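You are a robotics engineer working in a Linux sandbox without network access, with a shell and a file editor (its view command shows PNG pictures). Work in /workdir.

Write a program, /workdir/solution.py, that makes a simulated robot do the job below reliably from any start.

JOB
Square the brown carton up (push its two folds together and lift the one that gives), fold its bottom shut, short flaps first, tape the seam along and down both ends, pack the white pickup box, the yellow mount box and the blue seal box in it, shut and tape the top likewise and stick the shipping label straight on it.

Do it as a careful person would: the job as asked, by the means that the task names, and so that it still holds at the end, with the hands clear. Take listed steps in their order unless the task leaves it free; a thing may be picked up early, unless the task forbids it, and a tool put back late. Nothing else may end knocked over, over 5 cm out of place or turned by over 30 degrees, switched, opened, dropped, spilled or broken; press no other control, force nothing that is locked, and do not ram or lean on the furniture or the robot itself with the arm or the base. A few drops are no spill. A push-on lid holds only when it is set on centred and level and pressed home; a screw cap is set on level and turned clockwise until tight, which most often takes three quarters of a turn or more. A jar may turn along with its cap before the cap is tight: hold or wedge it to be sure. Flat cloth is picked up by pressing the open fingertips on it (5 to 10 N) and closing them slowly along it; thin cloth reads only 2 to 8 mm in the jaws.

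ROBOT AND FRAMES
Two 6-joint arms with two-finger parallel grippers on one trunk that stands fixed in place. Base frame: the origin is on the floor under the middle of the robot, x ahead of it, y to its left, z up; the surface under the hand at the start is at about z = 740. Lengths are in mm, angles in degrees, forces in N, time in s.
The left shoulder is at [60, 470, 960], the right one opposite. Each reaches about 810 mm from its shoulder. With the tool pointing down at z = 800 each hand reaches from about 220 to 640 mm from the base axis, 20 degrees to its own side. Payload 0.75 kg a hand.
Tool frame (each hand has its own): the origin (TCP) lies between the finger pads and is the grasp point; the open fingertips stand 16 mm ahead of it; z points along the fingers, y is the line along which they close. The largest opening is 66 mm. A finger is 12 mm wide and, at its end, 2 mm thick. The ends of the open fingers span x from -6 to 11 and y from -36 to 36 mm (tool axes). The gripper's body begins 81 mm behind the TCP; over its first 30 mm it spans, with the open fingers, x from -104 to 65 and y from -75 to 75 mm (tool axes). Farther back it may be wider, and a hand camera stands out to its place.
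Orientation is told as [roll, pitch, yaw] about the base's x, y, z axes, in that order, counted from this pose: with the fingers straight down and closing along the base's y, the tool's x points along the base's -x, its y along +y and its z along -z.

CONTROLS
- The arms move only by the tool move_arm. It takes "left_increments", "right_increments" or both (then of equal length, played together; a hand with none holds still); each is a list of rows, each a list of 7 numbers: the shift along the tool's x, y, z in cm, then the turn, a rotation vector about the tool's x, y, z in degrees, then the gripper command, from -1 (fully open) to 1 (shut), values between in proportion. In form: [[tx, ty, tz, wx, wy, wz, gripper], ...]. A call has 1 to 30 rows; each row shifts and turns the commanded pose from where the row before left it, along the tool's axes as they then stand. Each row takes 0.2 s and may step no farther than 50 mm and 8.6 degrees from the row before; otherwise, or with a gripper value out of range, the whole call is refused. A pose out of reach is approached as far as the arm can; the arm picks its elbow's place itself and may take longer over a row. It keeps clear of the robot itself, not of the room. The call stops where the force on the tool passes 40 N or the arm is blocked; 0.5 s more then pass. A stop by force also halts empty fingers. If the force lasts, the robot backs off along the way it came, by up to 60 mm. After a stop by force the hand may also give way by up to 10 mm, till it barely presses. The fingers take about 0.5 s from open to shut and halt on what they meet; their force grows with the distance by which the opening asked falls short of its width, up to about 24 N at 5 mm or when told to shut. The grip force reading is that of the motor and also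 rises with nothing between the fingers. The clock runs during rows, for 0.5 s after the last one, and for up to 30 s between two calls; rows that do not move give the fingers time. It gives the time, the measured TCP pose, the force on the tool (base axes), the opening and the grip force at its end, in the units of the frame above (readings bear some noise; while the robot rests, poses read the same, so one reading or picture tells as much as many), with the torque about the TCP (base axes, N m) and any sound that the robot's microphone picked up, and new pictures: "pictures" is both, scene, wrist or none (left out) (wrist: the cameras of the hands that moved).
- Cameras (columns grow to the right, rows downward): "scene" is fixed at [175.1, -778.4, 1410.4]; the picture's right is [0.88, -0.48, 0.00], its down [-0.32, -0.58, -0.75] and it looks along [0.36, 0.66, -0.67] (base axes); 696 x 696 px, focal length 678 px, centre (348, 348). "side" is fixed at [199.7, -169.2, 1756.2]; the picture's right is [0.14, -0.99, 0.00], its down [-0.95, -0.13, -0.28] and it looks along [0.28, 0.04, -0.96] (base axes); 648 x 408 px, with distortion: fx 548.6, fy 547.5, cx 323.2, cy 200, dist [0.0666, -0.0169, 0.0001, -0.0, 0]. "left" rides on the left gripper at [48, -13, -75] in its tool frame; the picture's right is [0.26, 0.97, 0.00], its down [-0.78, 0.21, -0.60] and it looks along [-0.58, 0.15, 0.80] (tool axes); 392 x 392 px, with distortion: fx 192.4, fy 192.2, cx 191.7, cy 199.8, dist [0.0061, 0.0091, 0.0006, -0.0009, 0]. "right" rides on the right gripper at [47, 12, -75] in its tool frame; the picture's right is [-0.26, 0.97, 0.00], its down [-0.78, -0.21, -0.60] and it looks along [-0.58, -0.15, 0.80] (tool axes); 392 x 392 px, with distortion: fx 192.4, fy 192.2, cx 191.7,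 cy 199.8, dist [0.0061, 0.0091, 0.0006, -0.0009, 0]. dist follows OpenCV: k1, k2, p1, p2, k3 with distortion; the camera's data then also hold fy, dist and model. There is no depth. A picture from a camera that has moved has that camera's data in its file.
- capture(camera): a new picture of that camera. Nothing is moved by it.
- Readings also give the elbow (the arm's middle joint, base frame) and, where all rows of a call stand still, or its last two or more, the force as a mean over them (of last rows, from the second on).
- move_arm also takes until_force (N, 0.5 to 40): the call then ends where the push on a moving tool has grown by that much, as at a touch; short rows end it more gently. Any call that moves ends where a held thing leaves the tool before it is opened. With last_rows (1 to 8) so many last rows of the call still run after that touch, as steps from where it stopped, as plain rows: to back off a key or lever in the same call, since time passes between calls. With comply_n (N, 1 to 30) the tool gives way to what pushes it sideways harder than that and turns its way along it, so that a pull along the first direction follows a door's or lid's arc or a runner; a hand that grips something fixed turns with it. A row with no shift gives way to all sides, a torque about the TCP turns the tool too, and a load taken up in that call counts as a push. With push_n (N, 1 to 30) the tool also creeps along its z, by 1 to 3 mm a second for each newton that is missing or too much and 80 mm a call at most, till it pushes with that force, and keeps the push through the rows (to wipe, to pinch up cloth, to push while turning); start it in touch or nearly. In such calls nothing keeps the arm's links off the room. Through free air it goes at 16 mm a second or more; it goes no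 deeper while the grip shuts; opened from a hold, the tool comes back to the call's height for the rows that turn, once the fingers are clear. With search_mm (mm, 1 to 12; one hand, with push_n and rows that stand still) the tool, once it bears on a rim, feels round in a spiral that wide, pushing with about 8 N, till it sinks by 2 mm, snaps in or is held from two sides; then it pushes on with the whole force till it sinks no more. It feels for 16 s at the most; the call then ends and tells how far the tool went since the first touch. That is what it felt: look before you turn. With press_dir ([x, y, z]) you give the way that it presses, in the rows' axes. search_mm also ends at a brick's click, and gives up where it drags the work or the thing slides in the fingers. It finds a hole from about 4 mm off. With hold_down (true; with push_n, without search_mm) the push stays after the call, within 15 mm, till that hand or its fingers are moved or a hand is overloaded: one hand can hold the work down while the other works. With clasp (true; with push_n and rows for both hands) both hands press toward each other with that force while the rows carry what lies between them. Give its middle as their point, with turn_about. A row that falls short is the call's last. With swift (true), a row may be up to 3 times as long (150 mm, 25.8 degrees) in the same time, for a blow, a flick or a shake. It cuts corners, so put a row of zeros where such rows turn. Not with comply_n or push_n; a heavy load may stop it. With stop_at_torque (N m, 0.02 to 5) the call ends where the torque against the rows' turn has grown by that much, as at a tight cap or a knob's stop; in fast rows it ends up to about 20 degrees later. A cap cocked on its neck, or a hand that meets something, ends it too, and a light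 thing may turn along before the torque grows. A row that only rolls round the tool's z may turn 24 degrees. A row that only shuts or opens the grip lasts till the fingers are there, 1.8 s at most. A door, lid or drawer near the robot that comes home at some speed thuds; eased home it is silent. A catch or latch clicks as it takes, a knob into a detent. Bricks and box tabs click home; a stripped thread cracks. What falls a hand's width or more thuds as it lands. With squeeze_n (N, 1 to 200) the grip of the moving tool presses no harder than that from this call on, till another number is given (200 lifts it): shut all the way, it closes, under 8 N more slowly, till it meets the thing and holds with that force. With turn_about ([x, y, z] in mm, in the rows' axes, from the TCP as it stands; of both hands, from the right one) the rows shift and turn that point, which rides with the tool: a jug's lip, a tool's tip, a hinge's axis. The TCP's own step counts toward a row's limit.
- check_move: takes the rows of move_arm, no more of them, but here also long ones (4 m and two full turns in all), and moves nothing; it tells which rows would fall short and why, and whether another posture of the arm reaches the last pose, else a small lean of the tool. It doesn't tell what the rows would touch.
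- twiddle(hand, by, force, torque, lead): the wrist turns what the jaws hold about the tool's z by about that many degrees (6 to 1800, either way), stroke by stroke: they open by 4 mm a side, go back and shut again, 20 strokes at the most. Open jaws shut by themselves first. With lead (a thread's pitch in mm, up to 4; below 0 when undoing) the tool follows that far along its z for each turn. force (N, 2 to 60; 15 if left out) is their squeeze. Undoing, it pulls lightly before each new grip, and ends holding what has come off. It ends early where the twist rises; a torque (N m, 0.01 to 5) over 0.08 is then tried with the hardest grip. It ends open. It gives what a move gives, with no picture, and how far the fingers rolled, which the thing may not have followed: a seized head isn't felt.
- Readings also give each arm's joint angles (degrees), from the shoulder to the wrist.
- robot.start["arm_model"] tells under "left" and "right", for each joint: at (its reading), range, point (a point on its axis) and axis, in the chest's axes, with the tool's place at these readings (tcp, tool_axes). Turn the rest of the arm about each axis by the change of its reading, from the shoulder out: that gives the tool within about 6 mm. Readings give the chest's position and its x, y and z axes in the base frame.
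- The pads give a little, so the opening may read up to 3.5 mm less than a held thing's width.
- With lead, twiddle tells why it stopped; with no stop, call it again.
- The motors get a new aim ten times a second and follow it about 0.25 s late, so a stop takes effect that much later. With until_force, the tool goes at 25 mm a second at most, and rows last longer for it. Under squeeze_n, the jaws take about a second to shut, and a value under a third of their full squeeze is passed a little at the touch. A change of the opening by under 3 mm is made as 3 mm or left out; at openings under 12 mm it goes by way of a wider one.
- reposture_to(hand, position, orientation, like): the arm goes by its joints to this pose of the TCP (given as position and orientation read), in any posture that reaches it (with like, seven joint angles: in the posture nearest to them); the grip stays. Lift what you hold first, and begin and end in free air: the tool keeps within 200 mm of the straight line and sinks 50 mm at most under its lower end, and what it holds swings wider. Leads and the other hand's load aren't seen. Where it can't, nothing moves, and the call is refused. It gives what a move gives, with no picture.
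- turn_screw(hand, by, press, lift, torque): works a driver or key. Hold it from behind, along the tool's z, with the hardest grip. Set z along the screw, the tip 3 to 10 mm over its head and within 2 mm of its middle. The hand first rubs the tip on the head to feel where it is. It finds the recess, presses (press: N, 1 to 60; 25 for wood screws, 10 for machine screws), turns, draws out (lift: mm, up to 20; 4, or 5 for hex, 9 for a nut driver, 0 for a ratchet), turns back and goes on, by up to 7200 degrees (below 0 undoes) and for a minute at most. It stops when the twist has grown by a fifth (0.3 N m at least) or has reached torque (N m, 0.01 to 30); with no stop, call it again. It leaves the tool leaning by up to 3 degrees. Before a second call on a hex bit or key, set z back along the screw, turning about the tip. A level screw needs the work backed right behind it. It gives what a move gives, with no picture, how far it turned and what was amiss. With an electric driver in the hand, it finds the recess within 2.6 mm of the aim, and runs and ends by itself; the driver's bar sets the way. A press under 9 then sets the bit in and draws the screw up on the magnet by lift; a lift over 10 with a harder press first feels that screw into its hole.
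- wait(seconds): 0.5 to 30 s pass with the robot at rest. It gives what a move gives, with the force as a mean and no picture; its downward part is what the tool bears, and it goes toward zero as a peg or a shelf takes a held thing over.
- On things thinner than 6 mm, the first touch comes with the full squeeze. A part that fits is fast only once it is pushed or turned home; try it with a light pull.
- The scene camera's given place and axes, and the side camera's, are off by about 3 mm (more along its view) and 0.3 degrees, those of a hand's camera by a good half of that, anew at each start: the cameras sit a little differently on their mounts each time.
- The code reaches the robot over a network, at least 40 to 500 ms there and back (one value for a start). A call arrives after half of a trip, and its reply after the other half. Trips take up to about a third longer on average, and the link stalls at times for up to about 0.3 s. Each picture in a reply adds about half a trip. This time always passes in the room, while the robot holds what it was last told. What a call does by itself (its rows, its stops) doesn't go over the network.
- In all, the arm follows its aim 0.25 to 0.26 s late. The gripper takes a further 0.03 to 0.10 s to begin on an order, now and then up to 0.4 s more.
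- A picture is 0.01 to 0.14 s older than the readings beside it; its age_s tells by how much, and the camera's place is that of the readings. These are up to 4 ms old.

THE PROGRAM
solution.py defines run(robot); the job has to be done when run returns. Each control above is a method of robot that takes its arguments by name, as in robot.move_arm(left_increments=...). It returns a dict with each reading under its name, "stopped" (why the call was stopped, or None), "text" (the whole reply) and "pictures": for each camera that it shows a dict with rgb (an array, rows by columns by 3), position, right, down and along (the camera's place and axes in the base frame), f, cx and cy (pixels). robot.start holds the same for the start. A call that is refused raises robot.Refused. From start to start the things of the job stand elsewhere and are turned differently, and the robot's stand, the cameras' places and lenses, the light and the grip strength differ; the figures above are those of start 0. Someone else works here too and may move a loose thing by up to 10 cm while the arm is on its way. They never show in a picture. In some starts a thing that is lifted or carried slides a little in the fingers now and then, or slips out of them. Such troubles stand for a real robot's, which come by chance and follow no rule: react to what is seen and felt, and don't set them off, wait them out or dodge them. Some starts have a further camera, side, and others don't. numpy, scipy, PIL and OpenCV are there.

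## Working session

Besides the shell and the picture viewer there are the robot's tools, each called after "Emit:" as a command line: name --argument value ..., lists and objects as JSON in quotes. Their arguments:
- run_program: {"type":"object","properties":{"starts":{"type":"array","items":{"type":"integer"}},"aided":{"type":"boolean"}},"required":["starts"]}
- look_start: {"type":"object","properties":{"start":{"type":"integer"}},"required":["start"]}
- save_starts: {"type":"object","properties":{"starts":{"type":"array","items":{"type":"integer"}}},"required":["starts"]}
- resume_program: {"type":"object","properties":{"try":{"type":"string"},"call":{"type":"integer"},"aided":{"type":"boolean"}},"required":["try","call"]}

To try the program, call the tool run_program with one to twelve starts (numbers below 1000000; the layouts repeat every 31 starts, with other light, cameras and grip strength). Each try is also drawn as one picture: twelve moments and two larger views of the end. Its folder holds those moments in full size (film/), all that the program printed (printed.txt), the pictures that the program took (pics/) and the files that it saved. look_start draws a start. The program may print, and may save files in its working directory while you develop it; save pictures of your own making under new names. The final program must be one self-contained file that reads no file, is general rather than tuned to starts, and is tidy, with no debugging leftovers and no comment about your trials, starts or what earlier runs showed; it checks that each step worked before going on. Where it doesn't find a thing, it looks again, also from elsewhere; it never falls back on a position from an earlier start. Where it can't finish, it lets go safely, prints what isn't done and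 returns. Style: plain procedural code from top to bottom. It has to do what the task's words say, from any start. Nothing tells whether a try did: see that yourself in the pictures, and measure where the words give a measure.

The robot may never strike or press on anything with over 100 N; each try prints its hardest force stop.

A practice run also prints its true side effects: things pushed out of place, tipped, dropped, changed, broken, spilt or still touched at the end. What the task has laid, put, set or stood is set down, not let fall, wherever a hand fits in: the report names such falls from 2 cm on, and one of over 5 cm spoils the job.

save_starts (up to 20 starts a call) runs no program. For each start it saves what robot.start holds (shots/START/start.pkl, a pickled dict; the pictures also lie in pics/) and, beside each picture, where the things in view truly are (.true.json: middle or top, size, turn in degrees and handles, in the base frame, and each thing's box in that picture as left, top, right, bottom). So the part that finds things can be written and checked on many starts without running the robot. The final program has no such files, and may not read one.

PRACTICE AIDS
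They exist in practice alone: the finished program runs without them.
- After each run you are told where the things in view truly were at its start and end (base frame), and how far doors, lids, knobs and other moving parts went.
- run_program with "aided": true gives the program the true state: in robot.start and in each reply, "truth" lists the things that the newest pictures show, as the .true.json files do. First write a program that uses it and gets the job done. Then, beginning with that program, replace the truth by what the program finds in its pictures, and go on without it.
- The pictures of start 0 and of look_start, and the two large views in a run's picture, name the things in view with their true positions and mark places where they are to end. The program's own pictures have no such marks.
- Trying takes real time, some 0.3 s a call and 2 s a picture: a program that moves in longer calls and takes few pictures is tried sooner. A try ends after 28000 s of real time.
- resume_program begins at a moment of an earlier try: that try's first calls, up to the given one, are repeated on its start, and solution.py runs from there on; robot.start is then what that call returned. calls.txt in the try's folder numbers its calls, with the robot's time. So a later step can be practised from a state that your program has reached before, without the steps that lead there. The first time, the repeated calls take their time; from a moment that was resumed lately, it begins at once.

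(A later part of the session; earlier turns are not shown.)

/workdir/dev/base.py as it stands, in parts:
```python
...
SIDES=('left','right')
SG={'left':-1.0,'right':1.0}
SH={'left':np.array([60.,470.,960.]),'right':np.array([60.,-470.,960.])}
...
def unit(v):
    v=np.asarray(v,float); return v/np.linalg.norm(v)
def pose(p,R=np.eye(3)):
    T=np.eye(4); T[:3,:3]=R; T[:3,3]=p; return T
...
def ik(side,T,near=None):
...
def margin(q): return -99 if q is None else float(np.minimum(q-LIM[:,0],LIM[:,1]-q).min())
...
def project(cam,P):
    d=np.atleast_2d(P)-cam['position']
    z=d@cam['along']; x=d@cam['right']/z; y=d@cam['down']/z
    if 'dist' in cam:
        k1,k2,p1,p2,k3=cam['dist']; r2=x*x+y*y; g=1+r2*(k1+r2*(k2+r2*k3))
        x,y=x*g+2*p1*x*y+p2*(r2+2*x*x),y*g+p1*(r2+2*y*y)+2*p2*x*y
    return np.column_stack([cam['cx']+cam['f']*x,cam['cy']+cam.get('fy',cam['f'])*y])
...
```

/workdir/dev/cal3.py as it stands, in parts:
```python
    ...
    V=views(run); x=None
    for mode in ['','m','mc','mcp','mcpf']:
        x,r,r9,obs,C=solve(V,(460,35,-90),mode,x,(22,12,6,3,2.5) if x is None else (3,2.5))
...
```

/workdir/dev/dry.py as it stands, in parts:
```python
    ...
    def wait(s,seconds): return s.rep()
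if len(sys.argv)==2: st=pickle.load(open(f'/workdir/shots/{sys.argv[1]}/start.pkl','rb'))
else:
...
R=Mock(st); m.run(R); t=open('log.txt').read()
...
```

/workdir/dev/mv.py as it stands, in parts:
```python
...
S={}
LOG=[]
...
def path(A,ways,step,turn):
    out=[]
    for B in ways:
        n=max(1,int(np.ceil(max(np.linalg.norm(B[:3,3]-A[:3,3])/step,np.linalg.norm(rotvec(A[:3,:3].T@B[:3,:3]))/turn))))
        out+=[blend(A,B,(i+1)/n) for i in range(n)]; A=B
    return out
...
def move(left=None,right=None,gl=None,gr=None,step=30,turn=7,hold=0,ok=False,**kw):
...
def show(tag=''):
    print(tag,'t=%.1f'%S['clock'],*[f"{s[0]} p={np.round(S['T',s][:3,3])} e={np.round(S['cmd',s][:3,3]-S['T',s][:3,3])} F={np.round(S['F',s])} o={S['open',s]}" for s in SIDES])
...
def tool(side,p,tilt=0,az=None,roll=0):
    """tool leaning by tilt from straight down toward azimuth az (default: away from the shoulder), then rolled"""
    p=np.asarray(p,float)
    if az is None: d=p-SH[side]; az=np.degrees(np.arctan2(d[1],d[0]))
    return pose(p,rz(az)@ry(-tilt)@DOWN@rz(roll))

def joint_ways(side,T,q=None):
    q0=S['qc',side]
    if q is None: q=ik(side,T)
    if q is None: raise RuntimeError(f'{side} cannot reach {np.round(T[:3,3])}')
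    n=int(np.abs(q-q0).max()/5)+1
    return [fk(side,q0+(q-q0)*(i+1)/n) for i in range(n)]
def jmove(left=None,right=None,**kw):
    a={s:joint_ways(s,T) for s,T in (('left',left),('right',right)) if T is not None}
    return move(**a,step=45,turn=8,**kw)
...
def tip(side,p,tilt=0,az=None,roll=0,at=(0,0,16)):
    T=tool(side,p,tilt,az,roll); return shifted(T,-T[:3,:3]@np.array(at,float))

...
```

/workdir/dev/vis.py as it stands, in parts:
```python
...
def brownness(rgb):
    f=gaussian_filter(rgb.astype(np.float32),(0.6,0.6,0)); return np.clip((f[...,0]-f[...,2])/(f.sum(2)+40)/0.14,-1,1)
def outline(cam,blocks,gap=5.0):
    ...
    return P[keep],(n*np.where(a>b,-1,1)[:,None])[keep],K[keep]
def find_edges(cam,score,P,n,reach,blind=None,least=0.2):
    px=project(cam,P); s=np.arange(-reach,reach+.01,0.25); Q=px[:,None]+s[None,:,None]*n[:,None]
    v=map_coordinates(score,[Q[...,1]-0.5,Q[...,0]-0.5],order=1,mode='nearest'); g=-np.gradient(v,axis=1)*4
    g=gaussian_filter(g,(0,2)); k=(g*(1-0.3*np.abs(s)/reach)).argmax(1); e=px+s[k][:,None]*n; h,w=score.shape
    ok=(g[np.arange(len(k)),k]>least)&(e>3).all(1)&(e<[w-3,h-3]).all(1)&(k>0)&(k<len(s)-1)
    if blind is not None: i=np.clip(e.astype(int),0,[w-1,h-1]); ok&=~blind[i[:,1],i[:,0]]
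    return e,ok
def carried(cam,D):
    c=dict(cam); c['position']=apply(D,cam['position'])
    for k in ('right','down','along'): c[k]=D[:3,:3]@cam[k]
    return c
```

```bash
cd /workdir/dev; python3 - <<'EOF'
s=open('vis.py').read()
old=s[s.index("def find_edges"):s.index("def carried")]
new='''def find_edges(cam,score,P,n,reach,blind=None,least=0.2):
    px=project(cam,P); s=np.arange(-reach-1.5,reach+1.51,0.5); Q=px[:,None]+s[None,:,None]*n[:,None]
    v=map_coordinates(score,[Q[...,1]-0.5,Q[...,0]-0.5],order=1,mode='nearest'); g=gaussian_filter(-np.gradient(v,axis=1)*2,(0,1))
    peak=np.zeros(g.shape,bool); peak[:,2:-2]=(g[:,2:-2]>=g[:,1:-3])&(g[:,2:-2]>g[:,3:-1])
    k=np.clip((g*peak*(1-0.3*np.abs(s)/reach)).argmax(1),1,len(s)-2); i=np.arange(len(k))
    a,b,c=g[i,k-1],g[i,k],g[i,k+1]; e=px+(s[k]+0.25*(a-c)/np.minimum(a-2*b+c,-1e-6))[:,None]*n; h,w=score.shape
    ok=peak[i,k]&(b>least)&(e>3).all(1)&(e<[w-3,h-3]).all(1)
    if blind is not None: j=np.clip(e,0,[w-1,h-1]).astype(int); ok&=~blind[j[:,1],j[:,0]]
    return e,ok
'''
s=s.replace(old,new).replace("np.clip((f[...,0]-f[...,2])/(f.sum(2)+40)/0.14,-1,1)","(f[...,0]-f[...,2])/(f.sum(2)+150)/0.12")
open('vis.py','w').write(s)
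EOF
sed -i "s/for mode in \['','m','mc','mcp','mcpf'\]/for mode in ['','m','mcpf']/" cal3.py; export OMP_NUM_THREADS=1; time python3 cal3.py
cat >> mv.py <<'EOF'
def lookat(side,eye,target,roll_dir):
    """tool pose whose camera is at eye and looks at target; the fingers' side of the picture leans toward roll_dir"""
    m=1 if side=='left' else -1; eye=np.array(eye,float)
    al=unit([-.58,.15*m,.8]); dn=unit(np.array([-1.,0,0])-al*(-al[0])); Rc=np.column_stack([np.cross(dn,al),dn,al])
    a=unit(np.array(target,float)-eye); d=np.array(roll_dir,float); d=unit(d-a*(d@a)); R=np.column_stack([np.cross(d,a),d,a])@Rc.T
    return pose(eye-R@[48,-13*m,-75],R)
def calib_pics(c,n=8,seed=1):
    rng=np.random.default_rng(seed); home=np.array([10,-10,90,0,90,10.])
    move(right=joint_ways('right',None,home),step=45,turn=8)
    for side in SIDES:
        C=[]
        while len(C)<n:
            p=np.array([rng.uniform(c[0]-130,c[0]+20),c[1]-SG[side]*rng.uniform(-60,200),rng.uniform(900,1060)])
            tilt=rng.uniform(0,60); d=p-SH[side]; az=np.degrees(np.arctan2(d[1],d[0]))+rng.uniform(-50,50)
            T=tool(side,p,tilt,az,rng.uniform(-170,170)); q=ik(side,T)
            if margin(q)<10 or q[2]<25 or q[4]<20 or p[0]<280: continue
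            camp=T[:3,3]+T[:3,:3]@[48,0,-75]; al=T[:3,:3]@[-.42,.12*-SG[side],.9]
            if unit(c-camp)@al<np.cos(np.radians(25)) or np.linalg.norm(c-camp)<230: continue
            C.append(q)
        for q in sorted(C,key=lambda q:q[5]):
            r=move(**{side:joint_ways(side,None,q)},step=45,turn=8,pictures='wrist'); LOG[-1]['pic']=r['pictures'][side]; LOG[-1]['side']=side
        move(**{side:joint_ways(side,None,home)},step=45,turn=8)
EOF
cd ..; cat > solution.py <<'EOF'
import sys; sys.path.insert(0,'/workdir/dev')
from mv import *
@guard
def run(robot):
    t=S['truth']['brown carton inside']; a=np.radians(t['yaw']); u=np.array([np.cos(a),np.sin(a),0]); v=np.array([-u[1],u[0],0])
    c=np.array(t['top'])+44.5*v+75*u; c[2]=745
    calib_pics(c,10)
    for side in SIDES:
        for roll,g,tilt in ((0,1,20),(90,1,40),(90,1,10),(0,1,45)):
            p=c-SG[side]*-u*(110 if side=='right' else 110)
            T=lambda z:tip(side,[p[0],p[1],z],tilt,None,roll*SG[side])
            jmove(**{side:T(800),'g'+side[0]:g})
            move(**{side:T(738)},step=4); show('touch %s'%side); LOG[-1]['touch']=side
            move(**{side:T(800)})
        move(**{side:joint_ways(side,None,np.array([10,-10,90,0,90,10.]))},step=45,turn=8)
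EOF
sed -i "s/^if len(sys.argv)==2: st=pickle.load(open(f'\/workdir\/shots\/{sys.argv\[1\]}\/start.pkl','rb'))/if len(sys.argv)==2:\n    st=pickle.load(open(f'\/workdir\/shots\/{sys.argv[1]}\/start.pkl','rb')); st['truth']=[t for f in glob.glob(f'\/workdir\/shots\/{sys.argv[1]}\/pics\/*.true.json') for t in json.load(open(f))['things']]/" dev/dry.py; python3 dev/dry.py 10; python3 dev/dry.py 11
```

```text
004_start5  res 0.57 1.61 [-0.   -0.48  0.8  -0.42 -0.04 -1.6 ] [-1.03  0.19 -0.    4.57  0.04 -1.36] carton [-3.52  5.3   0.14]
004_start5 m res 0.34 0.95 [-0.09  0.04  0.15 -0.38  0.08 -2.02] [-1.32  0.09  0.05  4.63 -0.13 -1.92] carton [-2.39  4.38  0.11]
004_start5 mcpf res 0.29 0.79 [ 0.23 -0.55  0.77 -0.34  0.13 -1.9 ] [-1.15 -0.27  0.74  4.61 -0.05 -1.7 ] carton [-6.    2.94 -0.  ]
  mount [ 1.6   1.57  0.71  0.11 -0.13 -0.    2.13 -2.56  0.12  0.03 -0.09  0.  ] 
  c [-0.    0.06 -0.02  0.17 -0.03  0.07] p [ 0.   -0.    0.   -0.01 -0.19 -0.06] f [ 0.03 -0.01 -0.01  0.02 -0.   -0.05]
004_start36  res 0.43 1.21 [ 0.23  0.23  0.13 -0.31  0.05 -2.27] [-1.51  0.07  0.23  4.86 -0.19 -1.49] carton [-2.88  2.28 -0.39]
004_start36 m res 0.32 0.86 [ 0.17  0.03  0.27 -0.33  0.07 -2.  ] [-1.42  0.04  0.13  4.73 -0.17 -1.6 ] carton [-2.09  2.87 -0.11]
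004_start36 mcpf res 0.29 0.78 [ 0.38 -0.38  0.69 -0.29  0.17 -1.91] [-1.3  -0.25  0.65  4.69 -0.07 -1.5 ] carton [-4.61  1.7  -0.15]
  mount [-1.81 -0.36  2.53  0.04 -0.07  0.   -1.89 -0.68 -0.08 -0.1   0.22  0.  ] 
  c [ 0.    0.05 -0.02  0.22 -0.01 -0.32] p [-0.   -0.    0.   -0.02 -0.19 -0.01] f [ 0.02 -0.   -0.   -0.01  0.02 -0.04]
DRY ok 181 s
DRY ok 187 s
real	0m27.694s
user	0m27.237s
sys	0m0.260s
```

Emit:
run_program --starts '[10]' --aided true

```text
start 10: the program ran to its end; ended at 170 s after 53 calls; force stops 0; side effects: none; picture: runs/012_start10/film.png
truly, at the start (base frame, mm): white pickup box middle [309.0, -508.0, 757.0], turned -71.0 degrees; brown carton inside top [344.0, -109.0, 818.0], turned -87.0 degrees; yellow mount box middle [366.0, 218.0, 760.0], turned 34.0 degrees; blue seal box middle [341.0, 96.0, 755.0], turned -35.0 degrees; shipping label middle [568.0, -398.0, 815.0], turned -95.0 degrees; brown carton left bottom flap middle [302.0, -76.0, 748.0], turned to 0.0 degrees (shut 90.0, open 0.0); brown carton left wall middle [387.0, -72.0, 748.0], turned to 2.0 degrees (shut 90.0, open 0.0); brown carton front bottom flap middle [300.0, -111.0, 742.0], turned to 0.0 degrees (shut 90.0, open 0.0); brown carton left top flap middle [471.0, -67.0, 748.0], turned to 0.0 degrees (shut 90.0, open 0.0); brown carton front top flap middle [477.0, -102.0, 742.0], turned to 0.0 degrees (shut 90.0, open 0.0); brown carton back wall middle [396.0, -256.0, 751.0], turned to 178.0 degrees (shut 90.0, open 0.0); brown carton back bottom flap middle [307.0, -261.0, 751.0], turned to 0.0 degrees (shut 90.0, open 0.0); brown carton back top flap middle [484.0, -252.0, 751.0], turned to 0.0 degrees (shut 90.0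, open 0.0); label feeder middle [594.0, -400.0, 777.0], turned -95.0 degrees; red tape gun middle [549.0, 230.0, 769.0], turned -78.0 degrees
truly, at the end (base frame, mm): white pickup box middle [309.0, -508.0, 757.0], turned -71.0 degrees; brown carton inside top [370.0, -109.0, 818.0], turned -92.0 degrees; yellow mount box middle [366.0, 218.0, 760.0], turned 34.0 degrees; blue seal box middle [341.0, 96.0, 755.0], turned -35.0 degrees; shipping label middle [568.0, -398.0, 815.0], turned -95.0 degrees; label feeder middle [594.0, -400.0, 777.0], turned -95.0 degrees; brown carton back wall middle [410.0, -260.0, 751.0], turned to 178.0 degrees (shut 90.0, open 0.0); brown carton back bottom flap middle [321.0, -257.0, 751.0], turned to 0.0 degrees (shut 90.0, open 0.0); brown carton back top flap middle [499.0, -263.0, 751.0], turned to 0.0 degrees (shut 90.0, open 0.0); red tape gun middle [549.0, 230.0, 769.0], turned -78.0 degrees
truly, parts that move: brown carton left bottom flap turns from 90 (shut) to 0 (open) degrees: 0 at the start, 0 to 0 on the way, 0 at the end; brown carton left wall turns from 90 (shut) to 0 (open) degrees: 2 at the start, 2 to 2 on the way, 2 at the end; brown carton front bottom flap turns from 90 (shut) to 0 (open) degrees: 0 at the start, 0 to 0 on the way, 0 at the end; brown carton left top flap turns from 90 (shut) to 0 (open) degrees: 0 at the start, 0 to 0 on the way, 0 at the end; brown carton front top flap turns from 90 (shut) to 0 (open) degrees: 0 at the start, 0 to 0 on the way, 0 at the end; brown carton back wall turns from 90 (shut) to 0 (open) degrees: 178 at the start, 178 to 178 on the way, 178 at the end; brown carton back bottom flap turns from 90 (shut) to 0 (open) degrees: 0 at the start, 0 to 0 on the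 way, 0 at the end; brown carton back top flap turns from 90 (shut) to 0 (open) degrees: 0 at the start, 0 to 0 on the way, 0 at the end
```

```bash
cd /workdir; ls; ls dev runs; wc -l dev/*.py; cat solution.py
```

```text
dev
pics
runs
shots
solution.py
start0
dev:
__pycache__
base.py
cal1.pkl
cal1.py
cal2.py
cal3.py
dry.py
fr.py
l
mont.py
mv.py
vis.py

runs:
003_start0
004_start36
004_start5
005_start5
006_start5
007_start5
008_start5
009_start5
010_start5
011_start5
012_start10
   80 dev/base.py
   53 dev/cal1.py
   27 dev/cal2.py
   42 dev/cal3.py
   29 dev/dry.py
   19 dev/fr.py
   19 dev/mont.py
  125 dev/mv.py
   62 dev/vis.py
  456 total
import sys; sys.path.insert(0,'/workdir/dev')
from mv import *
@guard
def run(robot):
    t=S['truth']['brown carton inside']; a=np.radians(t['yaw']); u=np.array([np.cos(a),np.sin(a),0]); v=np.array([-u[1],u[0],0])
    c=np.array(t['top'])+44.5*v+75*u; c[2]=745
    calib_pics(c,10)
    for side in SIDES:
        for roll,g,tilt in ((0,1,20),(90,1,40),(90,1,10),(0,1,45)):
            p=c-SG[side]*-u*(110 if side=='right' else 110)
            T=lambda z:tip(side,[p[0],p[1],z],tilt,None,roll*SG[side])
            jmove(**{side:T(800),'g'+side[0]:g})
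            move(**{side:T(738)},step=4); show('touch %s'%side); LOG[-1]['touch']=side
            move(**{side:T(800)})
        move(**{side:joint_ways(side,None,np.array([10,-10,90,0,90,10.]))},step=45,turn=8)
```

```bash
cd /workdir; cat dev/base.py; cat dev/mv.py
```

```text
import numpy as np, cv2, json, pickle, os
from scipy.spatial.transform import Rotation as Rot
SIDES=('left','right')
SG={'left':-1.0,'right':1.0}
SH={'left':np.array([60.,470.,960.]),'right':np.array([60.,-470.,960.])}
DOWN=np.diag([-1.,1.,-1.])
LIM=np.array([[-175,175],[-104,70],[2,178],[-175,175],[-105,126],[-175,175]],float)
def rx(a): return Rot.from_euler('x',a,degrees=True).as_matrix()
def ry(a): return Rot.from_euler('y',a,degrees=True).as_matrix()
def rz(a): return Rot.from_euler('z',a,degrees=True).as_matrix()
def unit(v):
    v=np.asarray(v,float); return v/np.linalg.norm(v)
def pose(p,R=np.eye(3)):
    T=np.eye(4); T[:3,:3]=R; T[:3,3]=p; return T
def inv(T): return pose(-T[:3,:3].T@T[:3,3],T[:3,:3].T)
def from_rpy(o): return Rot.from_euler('xyz',o,degrees=True).as_matrix()@DOWN
def to_rpy(R): return Rot.from_matrix(R@DOWN).as_euler('xyz',degrees=True)
def rotvec(R): return Rot.from_matrix(R).as_rotvec(degrees=True)
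def rotm(w): return Rot.from_rotvec(w,degrees=True).as_matrix()
def axes(z,y):
    z=unit(z); y=np.asarray(y,float); y=unit(y-z*(y@z)); return np.column_stack([np.cross(y,z),y,z])
TOOL=np.array([[0,0,1.],[0,1,0],[-1,0,0]])
HAND=199.7
def chain(side,q):
    s=SG[side]
    R1=rz(s*q[0]); R2=R1@ry(q[1]); el=SH[side]+R2@[60,0,300.]
    R3=R2@ry(q[2]-90); wr=el+R3@[300.,0,0]
    R4=R3@rx(s*q[3]); R5=R4@ry(q[4]); R6=R5@rx(s*q[5])
    T=pose(wr+R6@[HAND,0,0],R6@TOOL)
    pts=[SH[side],SH[side],el,wr,wr,wr]
    ax=[s*R1[:,2],R1[:,1],R1[:,1],s*R3[:,0],R4[:,1],s*R5[:,0]]
    return T,np.array(pts),np.array(ax)
def fk(side,q): return chain(side,q)[0]
def jac(side,q):
    T,p,a=chain(side,q)
    return np.vstack([np.cross(a,T[:3,3]-p).T/1000,a.T])
def wrap(a): return (np.asarray(a)+180)%360-180
def ik(side,T,near=None):
    s=SG[side]
    d=T[:3,3]-HAND*T[:3,2]-SH[side]
    yaw=np.degrees(np.arctan2(d[1],d[0])); r=np.hypot(d[0],d[1]); D=np.linalg.norm(d); a=np.hypot(60,300)
    if D>=a+300-0.5: return None
    up=np.degrees(np.arctan2(d[2],r))+np.degrees(np.arccos(np.clip((a*a+D*D-300**2)/(2*a*D),-1,1)))
    q2=np.degrees(np.arctan2(300,60))-up
    ex,ez=a*np.cos(np.radians(up)),a*np.sin(np.radians(up))
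    pitch=-np.degrees(np.arctan2(d[2]-ez,r-ex))
    q3=pitch+90-q2
    M=(rz(yaw)@ry(pitch)).T@T[:3,:3]@TOOL.T
    b=np.degrees(np.arccos(np.clip(M[0,0],-1,1)))
    a4=np.degrees(np.arctan2(M[1,0],-M[2,0])); a6=np.degrees(np.arctan2(M[0,1],M[0,2]))
    c=[np.array([s*yaw,q2,q3,s*a4,b,s*a6]),np.array([s*yaw,q2,q3,s*wrap(a4+180),-b,s*wrap(a6+180)])]
    if near is None: return min(c,key=lambda q:abs(q[3]))
    for q in c:
        q[3]=near[3]+wrap(q[3]-near[3]); q[5]=near[5]+wrap(q[5]-near[5])
    return min(c,key=lambda q:np.abs(q-near).sum())
def margin(q): return -99 if q is None else float(np.minimum(q-LIM[:,0],LIM[:,1]-q).min())
def q6(r,side):
    q=r[side+'_joint angles']; return np.array([q[0],q[1],q[3],q[4],q[5],q[6]],float)
def read_pose(r,side): return pose(r[side+'_position'],from_rpy(r[side+'_orientation']))
def blend(A,B,t): return pose(A[:3,3]+(B[:3,3]-A[:3,3])*t,A[:3,:3]@rotm(rotvec(A[:3,:3].T@B[:3,:3])*t))
def project(cam,P):
    d=np.atleast_2d(P)-cam['position']
    z=d@cam['along']; x=d@cam['right']/z; y=d@cam['down']/z
    if 'dist' in cam:
        k1,k2,p1,p2,k3=cam['dist']; r2=x*x+y*y; g=1+r2*(k1+r2*(k2+r2*k3))
        x,y=x*g+2*p1*x*y+p2*(r2+2*x*x),y*g+p1*(r2+2*y*y)+2*p2*x*y
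    return np.column_stack([cam['cx']+cam['f']*x,cam['cy']+cam.get('fy',cam['f'])*y])
def rays(cam,px):
    px=np.atleast_2d(np.asarray(px,float))
    K=np.array([[cam['f'],0,cam['cx']],[0,cam.get('fy',cam['f']),cam['cy']],[0,0,1]])
    n=cv2.undistortPoints(px.reshape(-1,1,2),K,np.asarray(cam.get('dist',np.zeros(5)),float)).reshape(-1,2)
    return n[:,:1]*cam['right']+n[:,1:]*cam['down']+cam['along']
def on_plane(cam,px,z):
    d=rays(cam,px); return cam['position']+d*((z-cam['position'][2])/d[:,2:3])
def load_cam(path):
    from PIL import Image
    c=json.load(open(path+'.json'))
    for k in ('position','right','down','along','dist'):
        if k in c: c[k]=np.array(c[k],float)
    c['rgb']=np.array(Image.open(path+'.png').convert('RGB')); return c
from base import *
S={}
LOG=[]
OFF={'left':np.array([0.45,-0.15,-0.25,-1.27,0.5,-1.5]),'right':np.array([-1.85,-2.1,2.35,4.9,-1.1,-2.3])}
def note(r):
    for s in SIDES:
        if s+'_position' in r:
            S['Tr',s]=read_pose(r,s); q=ik(s,S['Tr',s],q6(r,s)); q=q6(r,s) if q is None or np.abs(q-q6(r,s)).max()>1.5 else q
            S['q',s]=q+OFF[s]; S['T',s]=fk(s,S['q',s]); S['F',s]=np.array(r[s+'_force']); S['M',s]=np.array(r[s+'_torque']); S['open',s]=r[s+'_opening']
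    if r.get('truth'): S['truth']={t['name']:t for t in r['truth']}
    if 'clock' in r: S['clock']=r['clock']
    return r
def init(robot,grip=None):
    S['robot']=robot; note(robot.start)
    for s in SIDES:
        resync(s); S['grip',s]=-1.0 if S['open',s]>62 else 1.0
def resync(s):
    S['cmd',s]=S['T',s].copy(); S['qc',s]=S['q',s].copy(); S['raw',s]=S['Tr',s].copy()
def path(A,ways,step,turn):
    out=[]
    for B in ways:
        n=max(1,int(np.ceil(max(np.linalg.norm(B[:3,3]-A[:3,3])/step,np.linalg.norm(rotvec(A[:3,:3].T@B[:3,:3]))/turn))))
        out+=[blend(A,B,(i+1)/n) for i in range(n)]; A=B
    return out
class Halt(Exception): pass
def move(left=None,right=None,gl=None,gr=None,step=30,turn=7,hold=0,ok=False,**kw):
    goals={'left':left,'right':right}; g={'left':gl,'right':gr}; P={}
    for s in SIDES:
        if g[s] is not None: S['grip',s]=g[s]
        if goals[s] is not None or g[s] is not None:
            w=goals[s] if goals[s] is not None else [S['cmd',s]]
            if isinstance(w,np.ndarray): w=[w]
            P[s]=path(S['cmd',s],w,step,turn)
    n=max(len(p) for p in P.values())+hold
    for s in P: P[s]=P[s]+[P[s][-1]]*(n-len(P[s]))
    for i in range(0,n,30):
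        args={}
        for s in P:
            rows=[]
            for B in P[s][i:i+30]:
                q=ik(s,B,S['qc',s])
                if q is None or margin(q-OFF[s])<0: raise RuntimeError(f'{s} cannot reach {np.round(B[:3,3])} {q}')
                S['qc',s]=q; raw=fk(s,q-OFF[s]); D=inv(S['raw',s])@raw; S['raw',s]=raw; rows.append([*(D[:3,3]/10),*rotvec(D[:3,:3]),S['grip',s]]); S['cmd',s]=B
            args[s+'_increments']=[[float(x) for x in r] for r in rows]
        k=dict(kw)
        if i+30<n: k.pop('pictures',None)
        r=note(S['robot'].move_arm(**args,**k))
        LOG.append({'cmd':{s:S['raw',s].copy() for s in SIDES},'r':{k:v for k,v in r.items() if k!='pictures'}})
        if r['stopped']:
            print('STOP',r['stopped'][:110])
            for s in P: resync(s)
            if not ok and 'until_force' not in kw: raise Halt()
            break
    return r
def snap(cam):
    r=note(S['robot'].capture(camera=cam)); return r['pictures'][cam]
def wait(t): return note(S['robot'].wait(seconds=t))
def show(tag=''):
    print(tag,'t=%.1f'%S['clock'],*[f"{s[0]} p={np.round(S['T',s][:3,3])} e={np.round(S['cmd',s][:3,3]-S['T',s][:3,3])} F={np.round(S['F',s])} o={S['open',s]}" for s in SIDES])
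def carton(tag=''):
    t=S.get('truth',{}); c=t.get('brown carton',{})
    print(tag,'carton',c.get('centre'),c.get('yaw'),c.get('tilt'),' '.join(n[13]+n.split()[3][0].upper()+'=%d'%v['now'] for n,v in sorted(t.items(),key=lambda x:x[0].split()[::-1]) if 'now' in v))
def save_log(): pickle.dump(LOG,open('log.pkl','wb'))
def tool(side,p,tilt=0,az=None,roll=0):
    """tool leaning by tilt from straight down toward azimuth az (default: away from the shoulder), then rolled"""
    p=np.asarray(p,float)
    if az is None: d=p-SH[side]; az=np.degrees(np.arctan2(d[1],d[0]))
    return pose(p,rz(az)@ry(-tilt)@DOWN@rz(roll))

def joint_ways(side,T,q=None):
    q0=S['qc',side]
    if q is None: q=ik(side,T)
    if q is None: raise RuntimeError(f'{side} cannot reach {np.round(T[:3,3])}')
    n=int(np.abs(q-q0).max()/5)+1
    return [fk(side,q0+(q-q0)*(i+1)/n) for i in range(n)]
def jmove(left=None,right=None,**kw):
    a={s:joint_ways(s,T) for s,T in (('left',left),('right',right)) if T is not None}
    return move(**a,step=45,turn=8,**kw)
def settle(n=2,tol=1.5,**goals):
    for k in range(n):
        a={}
        for s,T in goals.items():
            if np.linalg.norm(T[:3,3]-S['T',s][:3,3])>tol:
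                a[s]=fk(s,S['qc',s]+ik(s,T,S['q',s])-S['q',s])
        if a: move(**a)
def goto(left=None,right=None,**kw):
    move(left=left,right=right,**kw)
    settle(**{s:(T if isinstance(T,np.ndarray) else T[-1]) for s,T in (('left',left),('right',right)) if T is not None})
def shifted(T,d): return pose(T[:3,3]+d,T[:3,:3])
def print(*a):
    with open('log.txt','a') as f: f.write(' '.join(str(x) for x in a)+'\n')
def tip(side,p,tilt=0,az=None,roll=0,at=(0,0,16)):
    T=tool(side,p,tilt,az,roll); return shifted(T,-T[:3,:3]@np.array(at,float))

def guard(f):
    def run(robot):
        init(robot)
        try: f(robot)
        except Halt: show('halt'); snap('scene')
        except Exception:
            import traceback,sys; tb=traceback.extract_tb(sys.exc_info()[2]); print('ERROR',[(f.name,f.lineno) for f in tb[1:]],repr(sys.exc_info()[1]))
        save_log()
    return run
def lookat(side,eye,target,roll_dir):
    """tool pose whose camera is at eye and looks at target; the fingers' side of the picture leans toward roll_dir"""
    m=1 if side=='left' else -1; eye=np.array(eye,float)
    al=unit([-.58,.15*m,.8]); dn=unit(np.array([-1.,0,0])-al*(-al[0])); Rc=np.column_stack([np.cross(dn,al),dn,al])
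    a=unit(np.array(target,float)-eye); d=np.array(roll_dir,float); d=unit(d-a*(d@a)); R=np.column_stack([np.cross(d,a),d,a])@Rc.T
    return pose(eye-R@[48,-13*m,-75],R)
def calib_pics(c,n=8,seed=1):
    rng=np.random.default_rng(seed); home=np.array([10,-10,90,0,90,10.])
    move(right=joint_ways('right',None,home),step=45,turn=8)
    for side in SIDES:
        C=[]
        while len(C)<n:
            p=np.array([rng.uniform(c[0]-130,c[0]+20),c[1]-SG[side]*rng.uniform(-60,200),rng.uniform(900,1060)])
            tilt=rng.uniform(0,60); d=p-SH[side]; az=np.degrees(np.arctan2(d[1],d[0]))+rng.uniform(-50,50)
            T=tool(side,p,tilt,az,rng.uniform(-170,170)); q=ik(side,T)
            if margin(q)<10 or q[2]<25 or q[4]<20 or p[0]<280: continue
            camp=T[:3,3]+T[:3,:3]@[48,0,-75]; al=T[:3,:3]@[-.42,.12*-SG[side],.9]
            if unit(c-camp)@al<np.cos(np.radians(25)) or np.linalg.norm(c-camp)<230: continue
            C.append(q)
        for q in sorted(C,key=lambda q:q[5]):
            r=move(**{side:joint_ways(side,None,q)},step=45,turn=8,pictures='wrist'); LOG[-1]['pic']=r['pictures'][side]; LOG[-1]['side']=side
        move(**{side:joint_ways(side,None,home)},step=45,turn=8)
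```

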